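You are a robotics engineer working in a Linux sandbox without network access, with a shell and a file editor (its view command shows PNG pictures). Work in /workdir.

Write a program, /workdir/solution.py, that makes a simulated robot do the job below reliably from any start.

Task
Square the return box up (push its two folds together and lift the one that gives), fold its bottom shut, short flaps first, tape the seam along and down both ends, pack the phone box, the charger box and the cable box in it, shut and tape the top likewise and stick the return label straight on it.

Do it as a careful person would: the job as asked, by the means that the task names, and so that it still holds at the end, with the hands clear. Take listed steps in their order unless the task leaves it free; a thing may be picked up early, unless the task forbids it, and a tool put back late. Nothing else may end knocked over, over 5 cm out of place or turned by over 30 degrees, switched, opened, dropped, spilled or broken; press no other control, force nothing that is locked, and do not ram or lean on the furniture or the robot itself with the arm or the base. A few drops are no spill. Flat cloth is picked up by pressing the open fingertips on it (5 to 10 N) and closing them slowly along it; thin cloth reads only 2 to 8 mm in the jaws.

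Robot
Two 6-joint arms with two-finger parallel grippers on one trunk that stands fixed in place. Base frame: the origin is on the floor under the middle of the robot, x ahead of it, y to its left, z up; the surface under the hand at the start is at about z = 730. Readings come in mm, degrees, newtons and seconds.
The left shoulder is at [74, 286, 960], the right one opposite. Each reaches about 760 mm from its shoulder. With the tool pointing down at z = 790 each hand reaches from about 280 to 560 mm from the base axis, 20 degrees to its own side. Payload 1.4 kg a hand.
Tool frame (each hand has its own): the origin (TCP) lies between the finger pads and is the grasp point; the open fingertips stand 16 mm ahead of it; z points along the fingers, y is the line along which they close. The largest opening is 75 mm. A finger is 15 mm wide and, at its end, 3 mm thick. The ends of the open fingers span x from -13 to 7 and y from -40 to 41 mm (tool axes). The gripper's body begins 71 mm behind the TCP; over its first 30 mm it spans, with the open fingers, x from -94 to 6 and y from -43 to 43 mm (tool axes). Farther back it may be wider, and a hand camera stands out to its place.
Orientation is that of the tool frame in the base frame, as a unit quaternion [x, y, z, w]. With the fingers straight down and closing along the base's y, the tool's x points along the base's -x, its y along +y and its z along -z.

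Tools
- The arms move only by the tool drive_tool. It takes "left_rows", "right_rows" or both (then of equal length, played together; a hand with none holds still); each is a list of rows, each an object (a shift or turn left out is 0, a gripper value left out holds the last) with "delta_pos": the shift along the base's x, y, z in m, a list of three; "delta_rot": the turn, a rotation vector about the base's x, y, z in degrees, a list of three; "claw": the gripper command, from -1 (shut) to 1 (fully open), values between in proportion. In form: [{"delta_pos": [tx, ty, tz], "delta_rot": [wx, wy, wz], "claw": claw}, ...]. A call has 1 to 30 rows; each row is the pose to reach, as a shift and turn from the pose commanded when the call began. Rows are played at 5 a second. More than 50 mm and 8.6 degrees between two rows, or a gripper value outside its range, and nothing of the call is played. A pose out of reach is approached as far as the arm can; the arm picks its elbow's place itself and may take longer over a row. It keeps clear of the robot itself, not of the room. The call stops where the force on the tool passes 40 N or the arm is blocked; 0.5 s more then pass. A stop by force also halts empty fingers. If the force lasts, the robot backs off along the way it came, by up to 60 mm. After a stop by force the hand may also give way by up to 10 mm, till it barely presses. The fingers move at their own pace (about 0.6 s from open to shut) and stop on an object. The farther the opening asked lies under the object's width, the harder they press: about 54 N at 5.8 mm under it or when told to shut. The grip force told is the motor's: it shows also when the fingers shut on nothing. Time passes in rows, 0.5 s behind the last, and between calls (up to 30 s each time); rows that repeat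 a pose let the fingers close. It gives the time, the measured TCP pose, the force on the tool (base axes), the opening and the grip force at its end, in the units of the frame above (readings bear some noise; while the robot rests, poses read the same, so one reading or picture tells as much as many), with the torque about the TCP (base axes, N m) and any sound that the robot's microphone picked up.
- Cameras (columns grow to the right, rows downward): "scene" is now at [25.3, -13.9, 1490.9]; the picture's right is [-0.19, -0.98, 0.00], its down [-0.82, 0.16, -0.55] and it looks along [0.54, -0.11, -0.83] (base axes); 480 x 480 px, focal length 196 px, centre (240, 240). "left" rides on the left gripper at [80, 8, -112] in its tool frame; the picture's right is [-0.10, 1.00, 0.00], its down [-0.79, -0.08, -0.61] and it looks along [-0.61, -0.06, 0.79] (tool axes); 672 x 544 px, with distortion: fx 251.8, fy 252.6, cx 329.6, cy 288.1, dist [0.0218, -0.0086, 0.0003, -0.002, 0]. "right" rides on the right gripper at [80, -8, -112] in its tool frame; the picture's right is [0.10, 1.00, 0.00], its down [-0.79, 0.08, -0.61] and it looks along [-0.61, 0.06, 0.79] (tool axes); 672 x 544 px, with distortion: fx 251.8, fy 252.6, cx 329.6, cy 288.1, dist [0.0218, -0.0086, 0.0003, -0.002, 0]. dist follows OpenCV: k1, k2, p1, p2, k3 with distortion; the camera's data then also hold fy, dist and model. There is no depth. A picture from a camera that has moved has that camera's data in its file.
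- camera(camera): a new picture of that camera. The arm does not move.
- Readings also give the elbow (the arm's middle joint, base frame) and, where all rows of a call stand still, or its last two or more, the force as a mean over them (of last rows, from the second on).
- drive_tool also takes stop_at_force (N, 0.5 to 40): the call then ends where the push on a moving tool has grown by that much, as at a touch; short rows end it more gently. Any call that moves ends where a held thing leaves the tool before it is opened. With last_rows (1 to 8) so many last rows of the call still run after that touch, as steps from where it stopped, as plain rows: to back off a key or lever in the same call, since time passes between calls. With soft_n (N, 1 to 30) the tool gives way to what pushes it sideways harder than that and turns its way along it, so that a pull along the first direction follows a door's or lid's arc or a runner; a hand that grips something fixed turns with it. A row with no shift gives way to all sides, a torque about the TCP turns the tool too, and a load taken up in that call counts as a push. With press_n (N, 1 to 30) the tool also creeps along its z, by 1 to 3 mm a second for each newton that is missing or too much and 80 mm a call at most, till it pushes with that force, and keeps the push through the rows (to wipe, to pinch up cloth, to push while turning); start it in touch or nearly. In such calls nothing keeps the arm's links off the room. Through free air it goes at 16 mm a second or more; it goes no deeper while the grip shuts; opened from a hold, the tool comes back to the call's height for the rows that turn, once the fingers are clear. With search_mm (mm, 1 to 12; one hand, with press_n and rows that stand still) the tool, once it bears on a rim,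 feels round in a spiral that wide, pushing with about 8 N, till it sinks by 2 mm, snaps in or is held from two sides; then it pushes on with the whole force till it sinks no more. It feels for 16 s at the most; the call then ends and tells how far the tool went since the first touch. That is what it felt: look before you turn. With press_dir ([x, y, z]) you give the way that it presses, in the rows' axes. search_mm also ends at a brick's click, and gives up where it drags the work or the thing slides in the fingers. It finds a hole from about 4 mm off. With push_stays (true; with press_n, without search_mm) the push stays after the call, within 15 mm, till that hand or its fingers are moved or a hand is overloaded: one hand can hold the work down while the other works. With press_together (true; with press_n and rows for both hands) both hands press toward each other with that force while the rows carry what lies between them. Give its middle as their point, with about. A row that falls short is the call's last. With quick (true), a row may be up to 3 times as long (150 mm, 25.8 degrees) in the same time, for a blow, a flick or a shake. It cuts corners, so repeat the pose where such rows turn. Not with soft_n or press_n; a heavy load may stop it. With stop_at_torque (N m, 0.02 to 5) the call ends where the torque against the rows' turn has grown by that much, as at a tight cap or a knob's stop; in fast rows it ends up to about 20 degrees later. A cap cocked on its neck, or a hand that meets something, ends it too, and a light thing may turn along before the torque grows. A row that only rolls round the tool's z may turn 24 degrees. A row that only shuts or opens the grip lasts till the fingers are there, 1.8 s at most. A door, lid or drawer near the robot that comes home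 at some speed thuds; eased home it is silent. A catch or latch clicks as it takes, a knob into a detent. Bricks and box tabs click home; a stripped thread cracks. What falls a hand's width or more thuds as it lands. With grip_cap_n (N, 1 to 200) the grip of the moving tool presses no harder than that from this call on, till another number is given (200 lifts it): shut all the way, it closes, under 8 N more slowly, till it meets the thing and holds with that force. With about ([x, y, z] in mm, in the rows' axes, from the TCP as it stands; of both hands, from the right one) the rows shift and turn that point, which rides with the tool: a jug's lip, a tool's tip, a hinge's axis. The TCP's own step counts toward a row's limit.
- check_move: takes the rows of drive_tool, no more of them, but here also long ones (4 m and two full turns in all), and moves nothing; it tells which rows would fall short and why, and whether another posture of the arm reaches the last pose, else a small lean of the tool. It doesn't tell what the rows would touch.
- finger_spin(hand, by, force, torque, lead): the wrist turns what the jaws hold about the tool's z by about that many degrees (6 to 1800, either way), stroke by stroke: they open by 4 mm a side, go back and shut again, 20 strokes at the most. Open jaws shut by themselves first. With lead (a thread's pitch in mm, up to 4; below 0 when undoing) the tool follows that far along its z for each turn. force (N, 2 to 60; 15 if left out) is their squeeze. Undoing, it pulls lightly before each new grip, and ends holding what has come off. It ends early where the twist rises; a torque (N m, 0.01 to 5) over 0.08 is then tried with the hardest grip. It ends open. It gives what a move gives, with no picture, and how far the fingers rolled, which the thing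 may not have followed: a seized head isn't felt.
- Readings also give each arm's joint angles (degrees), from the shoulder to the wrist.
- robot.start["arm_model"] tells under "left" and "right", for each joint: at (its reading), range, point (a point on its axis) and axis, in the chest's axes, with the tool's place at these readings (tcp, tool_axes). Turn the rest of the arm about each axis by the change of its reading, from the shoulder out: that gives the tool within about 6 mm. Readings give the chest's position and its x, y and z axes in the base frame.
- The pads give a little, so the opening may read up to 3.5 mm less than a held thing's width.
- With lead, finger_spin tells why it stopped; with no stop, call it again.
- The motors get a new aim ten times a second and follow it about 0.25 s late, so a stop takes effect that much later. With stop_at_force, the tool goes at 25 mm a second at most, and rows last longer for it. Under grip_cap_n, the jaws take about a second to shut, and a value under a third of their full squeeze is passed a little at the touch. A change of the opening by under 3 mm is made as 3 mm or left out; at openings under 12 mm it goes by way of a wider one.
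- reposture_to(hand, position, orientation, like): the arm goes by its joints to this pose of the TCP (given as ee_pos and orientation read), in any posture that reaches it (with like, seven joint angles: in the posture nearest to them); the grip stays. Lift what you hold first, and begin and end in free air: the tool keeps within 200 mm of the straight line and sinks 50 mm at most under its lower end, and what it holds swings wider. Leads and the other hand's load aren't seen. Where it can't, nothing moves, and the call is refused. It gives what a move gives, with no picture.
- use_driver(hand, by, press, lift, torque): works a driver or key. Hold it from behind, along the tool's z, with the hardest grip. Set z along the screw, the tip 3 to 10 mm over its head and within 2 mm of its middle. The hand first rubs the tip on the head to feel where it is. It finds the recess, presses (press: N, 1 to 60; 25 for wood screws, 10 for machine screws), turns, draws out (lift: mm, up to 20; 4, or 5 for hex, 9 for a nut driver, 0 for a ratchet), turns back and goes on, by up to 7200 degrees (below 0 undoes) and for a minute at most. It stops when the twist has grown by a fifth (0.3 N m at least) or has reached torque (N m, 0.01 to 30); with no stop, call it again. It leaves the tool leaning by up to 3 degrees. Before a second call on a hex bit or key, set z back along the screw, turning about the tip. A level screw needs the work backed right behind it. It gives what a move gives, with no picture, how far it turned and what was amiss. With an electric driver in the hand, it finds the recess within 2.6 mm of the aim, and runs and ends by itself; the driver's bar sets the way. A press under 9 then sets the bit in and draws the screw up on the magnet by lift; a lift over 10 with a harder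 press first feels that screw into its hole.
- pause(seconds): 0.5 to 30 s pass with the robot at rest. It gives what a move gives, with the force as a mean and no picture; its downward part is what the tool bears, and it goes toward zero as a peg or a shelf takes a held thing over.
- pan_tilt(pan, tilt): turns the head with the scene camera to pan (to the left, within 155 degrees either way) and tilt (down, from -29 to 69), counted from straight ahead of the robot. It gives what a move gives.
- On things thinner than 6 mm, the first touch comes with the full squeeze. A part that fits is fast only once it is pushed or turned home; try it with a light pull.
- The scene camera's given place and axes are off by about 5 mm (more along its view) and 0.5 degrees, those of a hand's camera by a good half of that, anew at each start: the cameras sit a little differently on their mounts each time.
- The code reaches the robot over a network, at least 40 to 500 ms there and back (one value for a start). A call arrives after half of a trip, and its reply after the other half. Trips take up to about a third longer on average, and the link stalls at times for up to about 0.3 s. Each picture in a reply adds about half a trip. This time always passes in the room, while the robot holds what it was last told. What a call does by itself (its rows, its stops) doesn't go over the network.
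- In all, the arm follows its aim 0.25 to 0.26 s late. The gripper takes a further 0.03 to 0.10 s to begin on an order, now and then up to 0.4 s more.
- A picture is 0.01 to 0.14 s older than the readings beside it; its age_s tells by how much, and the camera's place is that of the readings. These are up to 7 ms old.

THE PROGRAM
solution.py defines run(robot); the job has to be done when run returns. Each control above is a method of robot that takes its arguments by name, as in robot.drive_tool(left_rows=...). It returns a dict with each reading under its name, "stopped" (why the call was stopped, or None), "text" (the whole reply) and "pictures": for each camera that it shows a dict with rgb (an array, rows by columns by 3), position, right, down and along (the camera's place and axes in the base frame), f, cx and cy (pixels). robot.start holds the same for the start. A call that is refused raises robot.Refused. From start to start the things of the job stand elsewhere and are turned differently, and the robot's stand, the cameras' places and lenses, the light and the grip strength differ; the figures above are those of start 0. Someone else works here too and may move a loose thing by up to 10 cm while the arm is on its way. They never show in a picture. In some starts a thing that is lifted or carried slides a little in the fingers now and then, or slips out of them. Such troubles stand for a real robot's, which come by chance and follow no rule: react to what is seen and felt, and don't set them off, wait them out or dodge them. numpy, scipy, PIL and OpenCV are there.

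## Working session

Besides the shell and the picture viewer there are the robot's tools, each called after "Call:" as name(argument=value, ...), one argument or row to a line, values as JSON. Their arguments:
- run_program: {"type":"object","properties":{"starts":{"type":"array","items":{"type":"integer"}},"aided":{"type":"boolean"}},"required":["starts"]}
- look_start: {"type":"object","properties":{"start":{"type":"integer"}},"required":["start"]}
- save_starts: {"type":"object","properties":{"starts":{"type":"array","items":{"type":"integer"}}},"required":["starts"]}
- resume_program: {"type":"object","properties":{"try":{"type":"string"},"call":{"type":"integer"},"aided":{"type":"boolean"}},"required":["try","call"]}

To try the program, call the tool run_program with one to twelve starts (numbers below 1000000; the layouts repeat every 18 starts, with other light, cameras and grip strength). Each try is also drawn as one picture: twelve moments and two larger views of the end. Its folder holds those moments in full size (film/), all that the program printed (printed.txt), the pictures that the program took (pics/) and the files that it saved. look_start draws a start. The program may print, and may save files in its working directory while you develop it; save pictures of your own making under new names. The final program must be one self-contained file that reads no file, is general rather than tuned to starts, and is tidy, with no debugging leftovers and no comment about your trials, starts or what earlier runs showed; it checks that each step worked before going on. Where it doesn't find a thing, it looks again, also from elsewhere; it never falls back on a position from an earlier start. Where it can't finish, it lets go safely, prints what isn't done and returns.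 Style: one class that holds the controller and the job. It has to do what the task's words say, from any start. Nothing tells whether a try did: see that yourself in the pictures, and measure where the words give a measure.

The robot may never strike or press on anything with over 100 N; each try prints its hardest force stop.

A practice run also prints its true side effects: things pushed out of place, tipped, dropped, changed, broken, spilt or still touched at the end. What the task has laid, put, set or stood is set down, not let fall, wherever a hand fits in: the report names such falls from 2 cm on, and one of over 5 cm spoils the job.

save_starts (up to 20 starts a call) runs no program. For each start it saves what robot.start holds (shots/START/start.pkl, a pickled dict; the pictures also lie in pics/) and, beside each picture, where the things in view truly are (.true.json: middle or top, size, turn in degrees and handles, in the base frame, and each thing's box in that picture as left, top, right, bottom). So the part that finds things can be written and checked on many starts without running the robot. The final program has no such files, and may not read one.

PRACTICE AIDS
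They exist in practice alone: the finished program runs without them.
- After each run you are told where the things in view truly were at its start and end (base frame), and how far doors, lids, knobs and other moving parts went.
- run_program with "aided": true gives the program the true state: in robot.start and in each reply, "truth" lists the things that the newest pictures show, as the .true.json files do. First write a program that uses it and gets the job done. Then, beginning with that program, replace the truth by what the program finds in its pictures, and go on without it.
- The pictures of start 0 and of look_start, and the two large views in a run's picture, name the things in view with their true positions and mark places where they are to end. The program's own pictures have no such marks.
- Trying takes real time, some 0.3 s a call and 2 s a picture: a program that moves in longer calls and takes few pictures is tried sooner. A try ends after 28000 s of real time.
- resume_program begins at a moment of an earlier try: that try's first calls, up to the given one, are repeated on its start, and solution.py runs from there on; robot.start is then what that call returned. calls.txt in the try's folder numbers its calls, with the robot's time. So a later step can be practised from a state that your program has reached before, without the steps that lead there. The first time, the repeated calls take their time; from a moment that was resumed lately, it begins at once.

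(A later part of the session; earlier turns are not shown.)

Call:
run_program(
  starts=[1067,1068,1069,1070,1071,1162,1073,1074,1075,1076,1077,1078],
)

```text
start 1067: the program ran to its end; ended at 1462 s after 679 calls; force stops 0; side effects: none; picture: runs/132_start1067/film.png
truly, at the start (base frame, mm): return box middle [495.0, -261.0, 732.0], turned -72.0 degrees; phone box middle [298.0, -109.0, 745.0], turned 94.0 degrees; return box inside top [457.0, -273.0, 803.0], turned -72.0 degrees; charger box middle [418.0, -69.0, 747.0], turned -60.0 degrees; cable box middle [571.0, -59.0, 743.0], turned -82.0 degrees; return label middle [655.0, -45.0, 805.0], turned -90.0 degrees; return box left bottom flap middle [413.0, -261.0, 738.0], turned to 0.0 degrees (shut 90.0, open 0.0); return box front bottom flap middle [417.0, -286.0, 732.0], turned to 0.0 degrees (shut 90.0, open 0.0); return box left wall middle [487.0, -237.0, 738.0], turned to 2.0 degrees (shut 90.0, open 0.0); return box back bottom flap middle [461.0, -419.0, 741.0], turned to 0.0 degrees (shut 90.0, open 0.0); return box left top flap middle [561.0, -213.0, 738.0], turned to 0.0 degrees (shut 90.0, open 0.0); return box back wall middle [538.0, -394.0, 741.0], turned to 178.0 degrees (shut 90.0, open 0.0); return box front top flap middle [572.0, -236.0, 732.0], turned to 0.0 degrees (shut 90.0, open 0.0); return box back top flap middle [615.0, -369.0, 741.0], turned to 0.0 degrees (shut 90.0, open 0.0)
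truly, at the end (base frame, mm): return box middle [487.0, -226.0, 777.0], turned -49.0 degrees; return label middle [452.0, -260.0, 825.0], turned -139.0 degrees; return box back top flap middle [407.0, -297.0, 823.0], turned to 90.0 degrees (shut 90.0, open 0.0); return box right top flap middle [474.0, -319.0, 819.0], turned to 89.7 degrees (shut 90.0, open 0.0); return box back wall middle [380.0, -321.0, 777.0], turned to 90.3 degrees (shut 90.0, open 0.0); return box right wall middle [497.0, -346.0, 777.0], turned to 89.7 degrees (shut 90.0, open 0.0); return box left top flap middle [393.0, -227.0, 819.0], turned to 89.7 degrees (shut 90.0, open 0.0); return box front top flap middle [461.0, -249.0, 823.0], turned to 90.0 degrees (shut 90.0, open 0.0); red tape gun middle [529.0, -666.0, 759.0], turned 27.0 degrees
truly, parts that move: return box left bottom flap turns from 90 (shut) to 0 (open) degrees: 0 at the start, 0 to 116.9 on the way, 89.7 at the end; return box front bottom flap turns from 90 (shut) to 0 (open) degrees: 0 at the start, -0.6 to 90.3 on the way, 90 at the end; return box left wall turns from 90 (shut) to 0 (open) degrees: 2 at the start, 2 to 135 on the way, 89.7 at the end; return box back bottom flap turns from 90 (shut) to 0 (open) degrees: 0 at the start, -28.6 to 90.2 on the way, 90 at the end; return box left top flap turns from 90 (shut) to 0 (open) degrees: 0 at the start, -1.1 to 103.3 on the way, 89.7 at the end; return box back wall turns from 90 (shut) to 0 (open) degrees: 178 at the start, 45 to 178 on the way, 90.3 at the end; return box front top flap turns from 90 (shut) to 0 (open) degrees: 0 at the start, -20.5 to 90.1 on the way, 90 at the end; return box back top flap turns from 90 (shut) to 0 (open) degrees: 0 at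 the start, -10.3 to 90.3 on the way, 90 at the end
The box is folded, packed, taped and labelled.

start 1068: the program ran to its end; ended at 1340 s after 686 calls; force stops 0; side effects: none; picture: runs/132_start1068/film.png
truly, at the start (base frame, mm): phone box middle [638.0, 191.0, 745.0], turned -12.0 degrees; return box inside top [376.0, -199.0, 804.0], turned -94.0 degrees; charger box middle [382.0, 44.0, 747.0], turned 104.0 degrees; cable box middle [536.0, -25.0, 743.0], turned -6.0 degrees; return label middle [661.0, 28.0, 805.0], turned -90.0 degrees; return box front bottom flap middle [334.0, -196.0, 732.0], turned to 0.0 degrees (shut 90.0, open 0.0); return box left bottom flap middle [340.0, -171.0, 738.0], turned to 0.0 degrees (shut 90.0, open 0.0); return box back bottom flap middle [325.0, -336.0, 741.0], turned to 0.0 degrees (shut 90.0, open 0.0); return box left wall middle [417.0, -176.0, 738.0], turned to 2.0 degrees (shut 90.0, open 0.0); return box back wall middle [406.0, -341.0, 741.0], turned to 178.0 degrees (shut 90.0, open 0.0); return box left top flap middle [494.0, -181.0, 738.0], turned to 0.0 degrees (shut 90.0, open 0.0); return box front top flap middle [496.0, -206.0, 732.0], turned to 0.0 degrees (shut 90.0, open 0.0); return box back top flap middle [488.0, -346.0, 741.0], turned to 0.0 degrees (shut 90.0, open 0.0); red tape gun middle [536.0, -565.0, 759.0], turned 26.0 degrees
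truly, at the end (base frame, mm): return box middle [484.0, -98.0, 777.0], turned -49.0 degrees; return label middle [452.0, -132.0, 825.0], turned -138.0 degrees; red tape gun middle [535.0, -570.0, 759.0], turned 26.0 degrees; return box back top flap middle [403.0, -170.0, 823.0], turned to 90.1 degrees (shut 90.0, open 0.0)
truly, parts that move: return box front bottom flap turns from 90 (shut) to 0 (open) degrees: 0 at the start, -0.4 to 90.3 on the way, 90 at the end; return box left bottom flap turns from 90 (shut) to 0 (open) degrees: 0 at the start, 0 to 116.9 on the way, 89.7 at the end; return box back bottom flap turns from 90 (shut) to 0 (open) degrees: 0 at the start, -28.7 to 90.3 on the way, 90 at the end; return box left wall turns from 90 (shut) to 0 (open) degrees: 2 at the start, 2 to 135 on the way, 89.8 at the end; return box back wall turns from 90 (shut) to 0 (open) degrees: 178 at the start, 45 to 178 on the way, 90.2 at the end; return box left top flap turns from 90 (shut) to 0 (open) degrees: 0 at the start, -0.3 to 103.3 on the way, 89.9 at the end; return box front top flap turns from 90 (shut) to 0 (open) degrees: 0 at the start, -19.8 to 90.3 on the way, 90.2 at the end; return box back top flap turns from 90 (shut) to 0 (open) degrees: 0 at the start, -10.6 to 90.3 on the way, 90.1 at the end
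Could not square the box up at try 1: stopped in row 4 (left hand): the held thing left the tool; the commanded pose is now the measured one.
Could not tape the top at try 1: stopped in row 4 (right hand): the held thing left the tool; the commanded pose is now the measured one.
The box is folded, packed, taped and labelled.

start 1069: the program ran to its end; ended at 1478 s after 711 calls; force stops 1, the hardest at 40 N; side effects: none; picture: runs/132_start1069/film.png
truly, at the start (base frame, mm): return box middle [505.0, -211.0, 732.0], turned -106.0 degrees; phone box middle [645.0, 193.0, 745.0], turned 156.0 degrees; return box inside top [467.0, -199.0, 803.0], turned -106.0 degrees; charger box middle [359.0, 53.0, 747.0], turned -37.0 degrees; cable box middle [525.0, 16.0, 743.0], turned -146.0 degrees; return label middle [647.0, 22.0, 805.0], turned -92.0 degrees; return box front bottom flap middle [427.0, -188.0, 732.0], turned to 0.0 degrees (shut 90.0, open 0.0); return box back bottom flap middle [388.0, -322.0, 741.0], turned to 0.0 degrees (shut 90.0, open 0.0); return box left bottom flap middle [438.0, -165.0, 738.0], turned to 0.0 degrees (shut 90.0, open 0.0); return box back wall middle [466.0, -345.0, 741.0], turned to 178.0 degrees (shut 90.0, open 0.0); return box left wall middle [512.0, -187.0, 738.0], turned to 2.0 degrees (shut 90.0, open 0.0); return box left top flap middle [587.0, -209.0, 738.0], turned to 0.0 degrees (shut 90.0, open 0.0); return box front top flap middle [583.0, -234.0, 732.0], turned to 0.0 degrees (shut 90.0, open 0.0); return box back top flap middle [544.0, -368.0, 741.0], turned to 0.0 degrees (shut 90.0, open 0.0)
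truly, at the end (base frame, mm): return box middle [487.0, -102.0, 777.0], turned -48.0 degrees; return label middle [455.0, -136.0, 826.0], turned -139.0 degrees; red tape gun middle [499.0, -582.0, 759.0], turned -5.0 degrees
truly, parts that move: return box front bottom flap turns from 90 (shut) to 0 (open) degrees: 0 at the start, -0.5 to 90.3 on the way, 90 at the end; return box back bottom flap turns from 90 (shut) to 0 (open) degrees: 0 at the start, -28.6 to 90.3 on the way, 90 at the end; return box left bottom flap turns from 90 (shut) to 0 (open) degrees: 0 at the start, 0 to 116.5 on the way, 89.7 at the end; return box back wall turns from 90 (shut) to 0 (open) degrees: 178 at the start, 45 to 178 on the way, 90.1 at the end; return box left wall turns from 90 (shut) to 0 (open) degrees: 2 at the start, 2 to 135 on the way, 89.9 at the end; return box left top flap turns from 90 (shut) to 0 (open) degrees: 0 at the start, -0.7 to 103.3 on the way, 89.9 at the end; return box front top flap turns from 90 (shut) to 0 (open) degrees: 0 at the start, -21.9 to 90.3 on the way, 90.2 at the end; return box back top flap turns from 90 (shut) to 0 (open) degrees: 0 at the start, -10.5 to 90.3 on the way, 90.1 at the end
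Could not square the box up at try 1: the fingers missed the charger.
Could not square the box up at try 2: stopped in row 4 (left hand): the force on the tool passed its limit at 40 N (the readings are from after the stop); the commanded pose is now the measured one.
The box is folded, packed, taped and labelled.

start 1070: the program ran to its end; ended at 1464 s after 822 calls; force stops 0; side effects: none; picture: runs/132_start1070/film.png
truly, at the start (base frame, mm): return box middle [557.0, -230.0, 732.0], turned -109.0 degrees; phone box middle [513.0, 165.0, 745.0], turned 123.0 degrees; return box inside top [519.0, -217.0, 803.0], turned -109.0 degrees; charger box middle [379.0, -84.0, 747.0], turned 116.0 degrees; cable box middle [503.0, 0.0, 743.0], turned -99.0 degrees; return label middle [650.0, -8.0, 805.0], turned -107.0 degrees; return box back bottom flap middle [435.0, -336.0, 741.0], turned to 0.0 degrees (shut 90.0, open 0.0); return box front bottom flap middle [480.0, -204.0, 732.0], turned to 0.0 degrees (shut 90.0, open 0.0); return box left bottom flap middle [491.0, -181.0, 738.0], turned to 0.0 degrees (shut 90.0, open 0.0); return box back wall middle [512.0, -362.0, 741.0], turned to 178.0 degrees (shut 90.0, open 0.0); return box left wall middle [565.0, -206.0, 738.0], turned to 2.0 degrees (shut 90.0, open 0.0); return box back top flap middle [589.0, -388.0, 741.0], turned to 0.0 degrees (shut 90.0, open 0.0); return box left top flap middle [638.0, -231.0, 738.0], turned to 0.0 degrees (shut 90.0, open 0.0); return box front top flap middle [634.0, -256.0, 732.0], turned to 0.0 degrees (shut 90.0, open 0.0)
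truly, at the end (base frame, mm): return box middle [501.0, -124.0, 777.0], turned -49.0 degrees; return label middle [470.0, -158.0, 825.0], turned -139.0 degrees; red tape gun middle [526.0, -599.0, 759.0], turned -8.0 degrees; return box back top flap middle [420.0, -195.0, 823.0], turned to 90.0 degrees (shut 90.0, open 0.0); return box back wall middle [393.0, -219.0, 777.0], turned to 90.2 degrees (shut 90.0, open 0.0)
truly, parts that move: return box back bottom flap turns from 90 (shut) to 0 (open) degrees: 0 at the start, -29.2 to 90.1 on the way, 90 at the end; return box front bottom flap turns from 90 (shut) to 0 (open) degrees: 0 at the start, -0.8 to 90.3 on the way, 90 at the end; return box left bottom flap turns from 90 (shut) to 0 (open) degrees: 0 at the start, 0 to 117.6 on the way, 89.7 at the end; return box back wall turns from 90 (shut) to 0 (open) degrees: 178 at the start, 45 to 178 on the way, 90.2 at the end; return box left wall turns from 90 (shut) to 0 (open) degrees: 2 at the start, 2 to 135 on the way, 89.8 at the end; return box back top flap turns from 90 (shut) to 0 (open) degrees: 0 at the start, -10.6 to 90.1 on the way, 90 at the end; return box left top flap turns from 90 (shut) to 0 (open) degrees: 0 at the start, -1 to 103.3 on the way, 89.7 at the end; return box front top flap turns from 90 (shut) to 0 (open) degrees: 0 at the start, -23.4 to 90 on the way, 90 at the end
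Could not tape the top at try 1: the tape does not cover the seam and both ends.
Could not tape the top at try 2: stopped in row 9 (right hand): the held thing left the tool; the commanded pose is now the measured one.
Could not tape the top at try 3: the box is out of reach.
The box is folded, packed, taped and labelled.

start 1071: the program ran to its end; ended at 1430 s after 691 calls; force stops 0; side effects: none; picture: runs/132_start1071/film.png
truly, at the start (base frame, mm): return box middle [480.0, -131.0, 732.0], turned -95.0 degrees; phone box middle [460.0, 148.0, 745.0], turned 1.0 degrees; return box inside top [441.0, -127.0, 803.0], turned -95.0 degrees; charger box middle [629.0, 312.0, 747.0], turned -69.0 degrees; cable box middle [613.0, 15.0, 743.0], turned 1.0 degrees; return label middle [598.0, 151.0, 805.0], turned -103.0 degrees; return box left bottom flap middle [406.0, -98.0, 738.0], turned to 0.0 degrees (shut 90.0, open 0.0); return box front bottom flap middle [399.0, -123.0, 732.0], turned to 0.0 degrees (shut 90.0, open 0.0); return box left wall middle [483.0, -106.0, 738.0], turned to 2.0 degrees (shut 90.0, open 0.0); return box back bottom flap middle [387.0, -262.0, 741.0], turned to 0.0 degrees (shut 90.0, open 0.0); return box back wall middle [467.0, -270.0, 741.0], turned to 178.0 degrees (shut 90.0, open 0.0); return box left top flap middle [560.0, -113.0, 738.0], turned to 0.0 degrees (shut 90.0, open 0.0); return box front top flap middle [561.0, -138.0, 732.0], turned to 0.0 degrees (shut 90.0, open 0.0); return box back top flap middle [548.0, -277.0, 741.0], turned to 0.0 degrees (shut 90.0, open 0.0); label feeder middle [623.0, 145.0, 767.0], turned -103.0 degrees
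truly, at the end (base frame, mm): return box middle [487.0, -101.0, 777.0], turned -48.0 degrees; return label middle [453.0, -143.0, 825.0], turned -138.0 degrees; red tape gun middle [522.0, -543.0, 759.0], turned 6.0 degrees; return box back top flap middle [407.0, -173.0, 823.0], turned to 90.0 degrees (shut 90.0, open 0.0)
truly, parts that move: return box left bottom flap turns from 90 (shut) to 0 (open) degrees: 0 at the start, 0 to 117.4 on the way, 89.7 at the end; return box front bottom flap turns from 90 (shut) to 0 (open) degrees: 0 at the start, -0.5 to 90.3 on the way, 90 at the end; return box left wall turns from 90 (shut) to 0 (open) degrees: 2 at the start, 2 to 135 on the way, 89.8 at the end; return box back bottom flap turns from 90 (shut) to 0 (open) degrees: 0 at the start, -28 to 90.2 on the way, 90 at the end; return box back wall turns from 90 (shut) to 0 (open) degrees: 178 at the start, 45 to 178 on the way, 90.2 at the end; return box left top flap turns from 90 (shut) to 0 (open) degrees: 0 at the start, 0 to 103.3 on the way, 89.7 at the end; return box front top flap turns from 90 (shut) to 0 (open) degrees: 0 at the start, -21 to 90.1 on the way, 90 at the end; return box back top flap turns from 90 (shut) to 0 (open) degrees: 0 at the start, -10.1 to 90.3 on the way, 90 at the end
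Could not square the box up at try 1: left hand out of reach, approached as far as the arm can.
Could not tape the top at try 1: stopped in row 7 (right hand): the held thing left the tool; the commanded pose is now the measured one.
The box is folded, packed, taped and labelled.

start 1162: the program ran to its end; ended at 1569 s after 690 calls; force stops 0; side effects: none; picture: runs/132_start1162/film.png
truly, at the start (base frame, mm): return box middle [386.0, -276.0, 732.0], turned -122.0 degrees; phone box middle [496.0, 140.0, 745.0], turned -58.0 degrees; return box inside top [352.0, -255.0, 803.0], turned -122.0 degrees; charger box middle [420.0, -50.0, 747.0], turned -134.0 degrees; cable box middle [717.0, 56.0, 743.0], turned 158.0 degrees; return label middle [626.0, -78.0, 805.0], turned -107.0 degrees; return box left bottom flap middle [333.0, -213.0, 738.0], turned to 0.0 degrees (shut 90.0, open 0.0); return box front bottom flap middle [317.0, -233.0, 732.0], turned to 0.0 degrees (shut 90.0, open 0.0); return box back bottom flap middle [242.0, -351.0, 741.0], turned to 0.0 degrees (shut 90.0, open 0.0); return box left wall middle [399.0, -254.0, 738.0], turned to 2.0 degrees (shut 90.0, open 0.0); return box back wall middle [311.0, -394.0, 741.0], turned to 178.0 degrees (shut 90.0, open 0.0); return box left top flap middle [465.0, -295.0, 738.0], turned to 0.0 degrees (shut 90.0, open 0.0); return box front top flap middle [455.0, -319.0, 732.0], turned to 0.0 degrees (shut 90.0, open 0.0); return box back top flap middle [380.0, -437.0, 741.0], turned to 0.0 degrees (shut 90.0, open 0.0)
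truly, at the end (base frame, mm): return box middle [485.0, -204.0, 777.0], turned -48.0 degrees; return label middle [454.0, -241.0, 825.0], turned -138.0 degrees; return box back top flap middle [405.0, -277.0, 823.0], turned to 90.0 degrees (shut 90.0, open 0.0); return box right top flap middle [473.0, -298.0, 819.0], turned to 89.7 degrees (shut 90.0, open 0.0); return box back wall middle [379.0, -301.0, 777.0], turned to 90.2 degrees (shut 90.0, open 0.0); return box right wall middle [497.0, -324.0, 777.0], turned to 89.8 degrees (shut 90.0, open 0.0); return box front top flap middle [458.0, -228.0, 823.0], turned to 90.0 degrees (shut 90.0, open 0.0); return box left top flap middle [391.0, -207.0, 819.0], turned to 89.7 degrees (shut 90.0, open 0.0)
truly, parts that move: return box left bottom flap turns from 90 (shut) to 0 (open) degrees: 0 at the start, 0 to 116.5 on the way, 89.7 at the end; return box front bottom flap turns from 90 (shut) to 0 (open) degrees: 0 at the start, -0.6 to 90.3 on the way, 90 at the end; return box back bottom flap turns from 90 (shut) to 0 (open) degrees: 0 at the start, -28.2 to 90.3 on the way, 90 at the end; return box left wall turns from 90 (shut) to 0 (open) degrees: 2 at the start, 2 to 135 on the way, 89.8 at the end; return box back wall turns from 90 (shut) to 0 (open) degrees: 178 at the start, 45 to 178 on the way, 90.2 at the end; return box left top flap turns from 90 (shut) to 0 (open) degrees: 0 at the start, 0 to 103.3 on the way, 89.7 at the end; return box front top flap turns from 90 (shut) to 0 (open) degrees: 0 at the start, -21.6 to 90 on the way, 90 at the end; return box back top flap turns from 90 (shut) to 0 (open) degrees: 0 at the start, -10.6 to 90.2 on the way, 90 at the end
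The box is folded, packed, taped and labelled.

start 1073: the program ran to its end; ended at 1305 s after 646 calls; force stops 0; side effects: none; picture: runs/132_start1073/film.png
truly, at the start (base frame, mm): return box middle [456.0, -160.0, 732.0], turned -98.0 degrees; phone box middle [369.0, 164.0, 745.0], turned -58.0 degrees; return box inside top [417.0, -155.0, 803.0], turned -98.0 degrees; charger box middle [367.0, 25.0, 747.0], turned -164.0 degrees; cable box middle [557.0, 23.0, 743.0], turned 1.0 degrees; return label middle [681.0, 8.0, 805.0], turned -88.0 degrees; return box front bottom flap middle [376.0, -149.0, 732.0], turned to 0.0 degrees (shut 90.0, open 0.0); return box left bottom flap middle [383.0, -125.0, 738.0], turned to 0.0 degrees (shut 90.0, open 0.0); return box back bottom flap middle [357.0, -288.0, 741.0], turned to 0.0 degrees (shut 90.0, open 0.0); return box left wall middle [460.0, -135.0, 738.0], turned to 2.0 degrees (shut 90.0, open 0.0); return box back wall middle [438.0, -299.0, 741.0], turned to 178.0 degrees (shut 90.0, open 0.0); return box left top flap middle [536.0, -145.0, 738.0], turned to 0.0 degrees (shut 90.0, open 0.0); return box front top flap middle [537.0, -171.0, 732.0], turned to 0.0 degrees (shut 90.0, open 0.0); return box back top flap middle [518.0, -310.0, 741.0], turned to 0.0 degrees (shut 90.0, open 0.0)
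truly, at the end (base frame, mm): return box middle [486.0, -102.0, 777.0], turned -49.0 degrees; return label middle [453.0, -136.0, 825.0], turned -140.0 degrees; red tape gun middle [508.0, -595.0, 759.0], turned -2.0 degrees; return box back top flap middle [405.0, -173.0, 823.0], turned to 90.0 degrees (shut 90.0, open 0.0)
truly, parts that move: return box front bottom flap turns from 90 (shut) to 0 (open) degrees: 0 at the start, -0.7 to 90.3 on the way, 90 at the end; return box left bottom flap turns from 90 (shut) to 0 (open) degrees: 0 at the start, 0 to 116.6 on the way, 89.7 at the end; return box back bottom flap turns from 90 (shut) to 0 (open) degrees: 0 at the start, -28.1 to 90.2 on the way, 90 at the end; return box left wall turns from 90 (shut) to 0 (open) degrees: 2 at the start, 2 to 135 on the way, 89.8 at the end; return box back wall turns from 90 (shut) to 0 (open) degrees: 178 at the start, 45 to 178 on the way, 90.2 at the end; return box left top flap turns from 90 (shut) to 0 (open) degrees: 0 at the start, 0 to 103.4 on the way, 89.7 at the end; return box front top flap turns from 90 (shut) to 0 (open) degrees: 0 at the start, -20.3 to 90.1 on the way, 90 at the end; return box back top flap turns from 90 (shut) to 0 (open) degrees: 0 at the start, -10.6 to 90.3 on the way, 90 at the end
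The box is folded, packed, taped and labelled.

start 1074: the program ran to its end; ended at 1370 s after 723 calls; force stops 0; side effects: none; picture: runs/132_start1074/film.png
truly, at the start (base frame, mm): return box middle [530.0, -245.0, 732.0], turned -103.0 degrees; phone box middle [406.0, 109.0, 745.0], turned 163.0 degrees; return box inside top [492.0, -236.0, 803.0], turned -103.0 degrees; charger box middle [324.0, -121.0, 747.0], turned 32.0 degrees; cable box middle [449.0, -18.0, 743.0], turned 35.0 degrees; return label middle [642.0, 12.0, 805.0], turned -65.0 degrees; return box back bottom flap middle [420.0, -363.0, 741.0], turned to 0.0 degrees (shut 90.0, open 0.0); return box front bottom flap middle [451.0, -227.0, 732.0], turned to 0.0 degrees (shut 90.0, open 0.0); return box left bottom flap middle [460.0, -203.0, 738.0], turned to 0.0 degrees (shut 90.0, open 0.0); return box back wall middle [499.0, -381.0, 741.0], turned to 178.0 degrees (shut 90.0, open 0.0); return box left wall middle [536.0, -220.0, 738.0], turned to 2.0 degrees (shut 90.0, open 0.0); return box back top flap middle [579.0, -399.0, 741.0], turned to 0.0 degrees (shut 90.0, open 0.0); return box left top flap middle [611.0, -237.0, 738.0], turned to 0.0 degrees (shut 90.0, open 0.0); return box front top flap middle [610.0, -263.0, 732.0], turned to 0.0 degrees (shut 90.0, open 0.0)
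truly, at the end (base frame, mm): return box middle [534.0, -247.0, 777.0], turned -48.0 degrees; return label middle [501.0, -284.0, 825.0], turned -139.0 degrees; return box back top flap middle [453.0, -319.0, 823.0], turned to 90.0 degrees (shut 90.0, open 0.0); return box back wall middle [427.0, -343.0, 777.0], turned to 90.2 degrees (shut 90.0, open 0.0); return box right top flap middle [521.0, -341.0, 819.0], turned to 89.7 degrees (shut 90.0, open 0.0); return box left top flap middle [440.0, -249.0, 819.0], turned to 89.7 degrees (shut 90.0, open 0.0); return box front top flap middle [507.0, -271.0, 823.0], turned to 90.0 degrees (shut 90.0, open 0.0); return box right wall middle [545.0, -368.0, 777.0], turned to 89.8 degrees (shut 90.0, open 0.0); red tape gun middle [542.0, -628.0, 759.0], turned 9.0 degrees; return box left wall middle [416.0, -223.0, 777.0], turned to 89.8 degrees (shut 90.0, open 0.0)
truly, parts that move: return box back bottom flap turns from 90 (shut) to 0 (open) degrees: 0 at the start, -28.1 to 90.3 on the way, 90 at the end; return box front bottom flap turns from 90 (shut) to 0 (open) degrees: 0 at the start, -0.6 to 90.3 on the way, 90 at the end; return box left bottom flap turns from 90 (shut) to 0 (open) degrees: 0 at the start, 0 to 116.7 on the way, 89.7 at the end; return box back wall turns from 90 (shut) to 0 (open) degrees: 178 at the start, 45 to 178 on the way, 90.2 at the end; return box left wall turns from 90 (shut) to 0 (open) degrees: 2 at the start, 2 to 135 on the way, 89.8 at the end; return box back top flap turns from 90 (shut) to 0 (open) degrees: 0 at the start, -10.9 to 90.1 on the way, 90 at the end; return box left top flap turns from 90 (shut) to 0 (open) degrees: 0 at the start, 0 to 103.4 on the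 way, 89.7 at the end; return box front top flap turns from 90 (shut) to 0 (open) degrees: 0 at the start, -19.6 to 90.2 on the way, 90 at the end
Could not pack the phone box at try 1: the fingers missed the phone.
Could not tape the top at try 1: stopped in row 12 (left hand): the arm was blocked (hand on something outside); the commanded pose is now the measured one.
The box is folded, packed, taped and labelled.

start 1075: the program ran to its end; ended at 1207 s after 645 calls; force stops 0; side effects: none; picture: runs/132_start1075/film.png
truly, at the start (base frame, mm): return box middle [439.0, -209.0, 732.0], turned -116.0 degrees; phone box middle [330.0, 81.0, 745.0], turned 86.0 degrees; return box inside top [404.0, -192.0, 803.0], turned -116.0 degrees; charger box middle [511.0, 97.0, 747.0], turned 78.0 degrees; cable box middle [626.0, 123.0, 743.0], turned 175.0 degrees; return label middle [676.0, 16.0, 805.0], turned -96.0 degrees; return box left bottom flap middle [381.0, -153.0, 738.0], turned to 0.0 degrees (shut 90.0, open 0.0); return box front bottom flap middle [367.0, -173.0, 732.0], turned to 0.0 degrees (shut 90.0, open 0.0); return box back bottom flap middle [305.0, -299.0, 741.0], turned to 0.0 degrees (shut 90.0, open 0.0); return box right bottom flap middle [297.0, -323.0, 734.0], turned to -0.0 degrees (shut 90.0, open 0.0); return box left wall middle [451.0, -187.0, 738.0], turned to 2.0 degrees (shut 90.0, open 0.0); return box back wall middle [377.0, -335.0, 741.0], turned to 178.0 degrees (shut 90.0, open 0.0); return box left top flap middle [520.0, -221.0, 738.0], turned to 0.0 degrees (shut 90.0, open 0.0); return box front top flap middle [512.0, -245.0, 732.0], turned to 0.0 degrees (shut 90.0, open 0.0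); return box back top flap middle [450.0, -371.0, 741.0], turned to 0.0 degrees (shut 90.0, open 0.0); label feeder middle [702.0, 13.0, 767.0], turned -96.0 degrees
truly, at the end (base frame, mm): return box middle [485.0, -100.0, 777.0], turned -48.0 degrees; return label middle [454.0, -138.0, 825.0], turned -139.0 degrees; red tape gun middle [466.0, -585.0, 759.0], turned -14.0 degrees; return box back top flap middle [405.0, -172.0, 823.0], turned to 90.0 degrees (shut 90.0, open 0.0)
truly, parts that move: return box left bottom flap turns from 90 (shut) to 0 (open) degrees: 0 at the start, 0 to 117.1 on the way, 89.7 at the end; return box front bottom flap turns from 90 (shut) to 0 (open) degrees: 0 at the start, -0.8 to 90.3 on the way, 90 at the end; return box back bottom flap turns from 90 (shut) to 0 (open) degrees: 0 at the start, -29 to 90.3 on the way, 90 at the end; return box right bottom flap turns from 90 (shut) to 0 (open) degrees: -0 at the start, -0 to 108.1 on the way, 89.7 at the end; return box left wall turns from 90 (shut) to 0 (open) degrees: 2 at the start, 2 to 135 on the way, 89.8 at the end; return box back wall turns from 90 (shut) to 0 (open) degrees: 178 at the start, 45 to 178 on the way, 90.2 at the end; return box left top flap turns from 90 (shut) to 0 (open) degrees: 0 at the start, 0 to 103.4 on the way, 89.7 at the end; return box front top flap turns from 90 (shut) to 0 (open) degrees: 0 at the start, -20 to 90.2 on the way, 90.1 at the end
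The box is folded, packed, taped and labelled.

start 1076: the program ran to its end; ended at 1313 s after 661 calls; force stops 0; side effects: none; picture: runs/132_start1076/film.png
truly, at the start (base frame, mm): return box middle [478.0, -205.0, 732.0], turned -77.0 degrees; phone box middle [526.0, 166.0, 745.0], turned 179.0 degrees; return box inside top [440.0, -214.0, 803.0], turned -77.0 degrees; charger box middle [485.0, 54.0, 747.0], turned 13.0 degrees; cable box middle [318.0, -13.0, 743.0], turned -121.0 degrees; return label middle [625.0, -10.0, 805.0], turned -90.0 degrees; return box left bottom flap middle [397.0, -198.0, 738.0], turned to 0.0 degrees (shut 90.0, open 0.0); return box front bottom flap middle [399.0, -223.0, 732.0], turned to 0.0 degrees (shut 90.0, open 0.0); return box left wall middle [473.0, -181.0, 738.0], turned to 2.0 degrees (shut 90.0, open 0.0); return box back bottom flap middle [430.0, -360.0, 741.0], turned to 0.0 degrees (shut 90.0, open 0.0); return box back wall middle [509.0, -342.0, 741.0], turned to 178.0 degrees (shut 90.0, open 0.0); return box left top flap middle [548.0, -163.0, 738.0], turned to 0.0 degrees (shut 90.0, open 0.0); return box front top flap middle [557.0, -187.0, 732.0], turned to 0.0 degrees (shut 90.0, open 0.0); return box back top flap middle [589.0, -324.0, 741.0], turned to 0.0 degrees (shut 90.0, open 0.0)
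truly, at the end (base frame, mm): return box middle [470.0, -183.0, 777.0], turned -48.0 degrees; return label middle [434.0, -217.0, 825.0], turned -138.0 degrees; return box back top flap middle [390.0, -255.0, 823.0], turned to 90.0 degrees (shut 90.0, open 0.0); return box right top flap middle [458.0, -277.0, 819.0], turned to 89.7 degrees (shut 90.0, open 0.0); return box back wall middle [363.0, -279.0, 777.0], turned to 90.2 degrees (shut 90.0, open 0.0); red tape gun middle [503.0, -628.0, 759.0], turned 19.0 degrees; return box right wall middle [481.0, -303.0, 777.0], turned to 89.8 degrees (shut 90.0, open 0.0); return box front top flap middle [443.0, -207.0, 823.0], turned to 90.0 degrees (shut 90.0, open 0.0); return box left top flap middle [376.0, -186.0, 819.0], turned to 89.7 degrees (shut 90.0, open 0.0)
truly, parts that move: return box left bottom flap turns from 90 (shut) to 0 (open) degrees: 0 at the start, 0 to 117.5 on the way, 89.7 at the end; return box front bottom flap turns from 90 (shut) to 0 (open) degrees: 0 at the start, -0.8 to 90.3 on the way, 90 at the end; return box left wall turns from 90 (shut) to 0 (open) degrees: 2 at the start, 2 to 135 on the way, 89.8 at the end; return box back bottom flap turns from 90 (shut) to 0 (open) degrees: 0 at the start, -27.9 to 90.3 on the way, 90 at the end; return box back wall turns from 90 (shut) to 0 (open) degrees: 178 at the start, 45 to 178 on the way, 90.2 at the end; return box left top flap turns from 90 (shut) to 0 (open) degrees: 0 at the start, 0 to 103.3 on the way, 89.7 at the end; return box front top flap turns from 90 (shut) to 0 (open) degrees: 0 at the start, -19.4 to 90 on the way, 90 at the end; return box back top flap turns from 90 (shut) to 0 (open) degrees: 0 at the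 start, -10.4 to 90.2 on the way, 90 at the end
The box is folded, packed, taped and labelled.

start 1077: the program ran to its end; ended at 1319 s after 692 calls; force stops 0; side effects: none; picture: runs/132_start1077/film.png
truly, at the start (base frame, mm): phone box middle [358.0, 136.0, 745.0], turned 39.0 degrees; return box inside top [514.0, -229.0, 803.0], turned -172.0 degrees; charger box middle [371.0, -51.0, 747.0], turned -147.0 degrees; cable box middle [502.0, -25.0, 743.0], turned -99.0 degrees; return label middle [607.0, 43.0, 805.0], turned -82.0 degrees; return box back bottom flap middle [370.0, -206.0, 741.0], turned to 0.0 degrees (shut 90.0, open 0.0); return box right bottom flap middle [345.0, -213.0, 734.0], turned to -0.0 degrees (shut 90.0, open 0.0); return box back wall middle [381.0, -287.0, 741.0], turned to 178.0 degrees (shut 90.0, open 0.0); return box right wall middle [356.0, -290.0, 734.0], turned to 2.0 degrees (shut 90.0, open 0.0); return box right top flap middle [366.0, -367.0, 734.0], turned to -0.0 degrees (shut 90.0, open 0.0); return box back top flap middle [392.0, -367.0, 741.0], turned to 0.0 degrees (shut 90.0, open 0.0); return box front bottom flap middle [508.0, -187.0, 732.0], turned to 0.0 degrees (shut 90.0, open 0.0); return box left bottom flap middle [534.0, -188.0, 738.0], turned to 0.0 degrees (shut 90.0, open 0.0); return box left wall middle [544.0, -264.0, 738.0], turned to 2.0 degrees (shut 90.0, open 0.0); return box front top flap middle [531.0, -348.0, 732.0], turned to 0.0 degrees (shut 90.0, open 0.0); return box left top flap middle [555.0, -341.0, 738.0], turned to 0.0 degrees (shut 90.0, open 0.0)
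truly, at the end (base frame, mm): return box middle [487.0, -164.0, 777.0], turned -49.0 degrees; return label middle [456.0, -203.0, 825.0], turned -138.0 degrees; return box back top flap middle [406.0, -235.0, 823.0], turned to 89.9 degrees (shut 90.0, open 0.0); red tape gun middle [502.0, -600.0, 759.0], turned 36.0 degrees; return box right top flap middle [474.0, -257.0, 819.0], turned to 89.7 degrees (shut 90.0, open 0.0); return box back wall middle [380.0, -259.0, 777.0], turned to 90.2 degrees (shut 90.0, open 0.0); return box right wall middle [497.0, -284.0, 777.0], turned to 89.8 degrees (shut 90.0, open 0.0)
truly, parts that move: return box back bottom flap turns from 90 (shut) to 0 (open) degrees: 0 at the start, -28.5 to 90.2 on the way, 90 at the end; return box right bottom flap turns from 90 (shut) to 0 (open) degrees: -0 at the start, -0 to 112.1 on the way, 89.7 at the end; return box back wall turns from 90 (shut) to 0 (open) degrees: 178 at the start, 45 to 178 on the way, 90.2 at the end; return box right wall turns from 90 (shut) to 0 (open) degrees: 2 at the start, 2 to 135 on the way, 89.8 at the end; return box right top flap turns from 90 (shut) to 0 (open) degrees: -0 at the start, -0.1 to 105 on the way, 89.7 at the end; return box back top flap turns from 90 (shut) to 0 (open) degrees: 0 at the start, -10.7 to 90.2 on the way, 89.9 at the end; return box front bottom flap turns from 90 (shut) to 0 (open) degrees: 0 at the start, -0.7 to 90.3 on the way, 90 at the end; return box left bottom flap turns from 90 (shut) to 0 (open) degrees: 0 at the start, 0 to 116.4 on the way, 89.7 at the end
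The box is folded, packed, taped and labelled.

start 1078: the program ran to its end; ended at 1208 s after 653 calls; force stops 0; side effects: none; picture: runs/132_start1078/film.png
truly, at the start (base frame, mm): return box middle [408.0, -171.0, 732.0], turned -113.0 degrees; phone box middle [578.0, 235.0, 745.0], turned 169.0 degrees; return box inside top [372.0, -155.0, 803.0], turned -113.0 degrees; charger box middle [325.0, 37.0, 747.0], turned 95.0 degrees; cable box middle [493.0, 99.0, 743.0], turned -61.0 degrees; return label middle [649.0, 60.0, 805.0], turned -87.0 degrees; return box back bottom flap middle [278.0, -267.0, 741.0], turned to 0.0 degrees (shut 90.0, open 0.0); return box front bottom flap middle [334.0, -139.0, 732.0], turned to 0.0 degrees (shut 90.0, open 0.0); return box left bottom flap middle [347.0, -117.0, 738.0], turned to 0.0 degrees (shut 90.0, open 0.0); return box back wall middle [353.0, -299.0, 741.0], turned to 178.0 degrees (shut 90.0, open 0.0); return box left wall middle [418.0, -148.0, 738.0], turned to 2.0 degrees (shut 90.0, open 0.0); return box left top flap middle [489.0, -178.0, 738.0], turned to 0.0 degrees (shut 90.0, open 0.0); return box back top flap middle [428.0, -331.0, 741.0], turned to 0.0 degrees (shut 90.0, open 0.0); return box front top flap middle [483.0, -203.0, 732.0], turned to 0.0 degrees (shut 90.0, open 0.0); red tape gun middle [514.0, -455.0, 759.0], turned 24.0 degrees
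truly, at the end (base frame, mm): return box middle [485.0, -101.0, 777.0], turned -47.0 degrees; return label middle [452.0, -137.0, 825.0], turned -138.0 degrees; red tape gun middle [509.0, -459.0, 759.0], turned 24.0 degrees; return box back top flap middle [406.0, -174.0, 823.0], turned to 89.9 degrees (shut 90.0, open 0.0)
truly, parts that move: return box back bottom flap turns from 90 (shut) to 0 (open) degrees: 0 at the start, -27 to 90.3 on the way, 90 at the end; return box front bottom flap turns from 90 (shut) to 0 (open) degrees: 0 at the start, -0.7 to 90.3 on the way, 90 at the end; return box left bottom flap turns from 90 (shut) to 0 (open) degrees: 0 at the start, 0 to 116.7 on the way, 89.7 at the end; return box back wall turns from 90 (shut) to 0 (open) degrees: 178 at the start, 45 to 178 on the way, 90.2 at the end; return box left wall turns from 90 (shut) to 0 (open) degrees: 2 at the start, 2 to 135 on the way, 89.8 at the end; return box left top flap turns from 90 (shut) to 0 (open) degrees: 0 at the start, 0 to 103.3 on the way, 89.7 at the end; return box back top flap turns from 90 (shut) to 0 (open) degrees: 0 at the start, -10.6 to 90.3 on the way, 89.9 at the end; return box front top flap turns from 90 (shut) to 0 (open) degrees: 0 at the start, -22.4 to 89.9 on the way, 89.9 at the end
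Could not tape the bottom at try 1: stopped in row 11 (right hand): the arm was blocked; the commanded pose is now the measured one.
The box is folded, packed, taped and labelled.
```

```bash
cd /workdir; cmp solution.py tmp/solution_132.py && echo same; cat t/q9.py; echo ----; cat t/q10.py; ls runs/132_start1070 runs/132_start1070/film; ls runs/132_start1070/pics | tail -8
```

```text
same
import glob,json,sys,cv2,numpy as np,os,re
run=sys.argv[1]
truth=eval(sys.argv[2])
rows=[]
for d in sorted(glob.glob(f'runs/{run}_start*')):
    s=int(d.split('start')[1]); c=np.array([*truth[s],800.0])
    ims=[]
    for cam in ('scene','left','right'):
        f=sorted(glob.glob(f'{d}/pics/*_{cam}.png'),key=lambda x:int(os.path.basename(x).split('_')[0]))
        # last picture with the box well in view
        for p in f[::-1]:
            j=json.load(open(p[:-3]+'json'))
            r=c-np.array(j['position']); z=r@j['along']
            if z<50: continue
            u=j['cx']+j['f']*(r@j['right'])/z; v=j['cy']+j['f']*(r@j['down'])/z
            h=j['f']*125/z
            im=cv2.imread(p)
            if 0<u<im.shape[1] and 0<v<im.shape[0] and h<260: break
        M=np.array([[110/h,0,110-u*110/h],[0,110/h,110-v*110/h]])
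        o=cv2.warpAffine(im,M,(220,220),flags=cv2.INTER_CUBIC); o=np.clip(o*1.35,0,255).astype(np.uint8)
        cv2.putText(o,f'{s} {os.path.basename(p)[:-4]}',(3,14),0,.45,(0,255,255),1); ims.append(o)
    rows.append(np.hstack(ims))
cv2.imwrite('tmp/a.png',np.vstack([np.hstack(rows[i:i+2]) for i in range(0,len(rows),2)]))
----
import glob,json,sys,cv2,numpy as np,os
run=sys.argv[1]
ims=[]
for d in sorted(glob.glob(f'runs/{run}_start*')):
    got=[]
    for p in sorted(glob.glob(f'{d}/pics/*_right.png'),key=lambda x:int(os.path.basename(x).split('_')[0])):
        j=json.load(open(p[:-3]+'json'))
        if j['along'][1]>0.85 and j['position'][1]<-480 and abs(j['along'][2])<0.2: got.append((p,j))
    print(d,[os.path.basename(p)[:3] for p,j in got])
    for p,j in got[1::2][:1]+got[-1:]:
        r=np.array([470,-170,790.0])-np.array(j['position']); z=r@j['along']
        u=j['cx']+j['f']*(r@j['right'])/z; v=j['cy']+j['f']*(r@j['down'])/z; h=95
        M=np.array([[110/h,0,110-u*110/h],[0,110/h,110-v*110/h]])
        o=cv2.warpAffine(cv2.imread(p),M,(220,220),flags=cv2.INTER_CUBIC); o=np.clip(o*1.35,0,255).astype(np.uint8)
        cv2.putText(o,f'{d[-4:]} {os.path.basename(p)[:3]}',(3,14),0,.45,(0,255,255),1); ims.append(o)
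cv2.imwrite('tmp/a.png',np.vstack([np.hstack(ims[i:i+6]) for i in range(0,len(ims),6)]))
runs/132_start1070:
calls.txt
film
film.png
pics
printed.txt
solution.py

runs/132_start1070/film:
00_0s.png
01_184s.png
02_489s.png
03_679s.png
04_956s.png
05_1084s.png
06_1134s.png
07_1188s.png
08_1314s.png
09_1343s.png
10_1377s.png
11_1464s.png
844_left.json
844_left.png
845_right.json
845_right.png
848_right.json
848_right.png
859_right.json
859_right.png
```

```bash
cd /workdir; python3 t/q9.py 132 '{1067:(434,-273),1068:(430,-145),1069:(434,-149),1070:(448,-171),1071:(434,-148),1162:(432,-251),1073:(433,-149),1074:(481,-294),1075:(432,-147),1076:(417,-230),1077:(434,-211),1078:(432,-148)}'; cp tmp/a.png tmp/end132.png; python3 t/q10.py 132; cp tmp/a.png tmp/tape132.png; python3 -c "
from PIL import Image
for f in ('end132','tape132'): print(Image.open('tmp/%s.png'%f).size)"
```

```text
runs/132_start1067 ['386', '389', '636', '639']
runs/132_start1068 ['395', '398', '657', '660', '663', '666']
runs/132_start1069 ['435', '438', '684', '687']
runs/132_start1070 ['364', '367', '615', '618', '639', '642', '672', '675', '696', '699', '776', '779']
runs/132_start1071 ['398', '401', '660', '663', '666', '669']
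runs/132_start1073 ['369', '372', '621', '624']
runs/132_start1074 ['369', '372', '677', '680']
runs/132_start1075 ['367', '370', '618', '621']
runs/132_start1076 ['369', '372', '620', '623']
runs/132_start1077 ['397', '400', '647', '650']
runs/132_start1078 ['367', '370', '373', '376', '624', '627']
runs/132_start1162 ['398', '401', '650', '653']
(1320, 1320)
(1320, 880)
```

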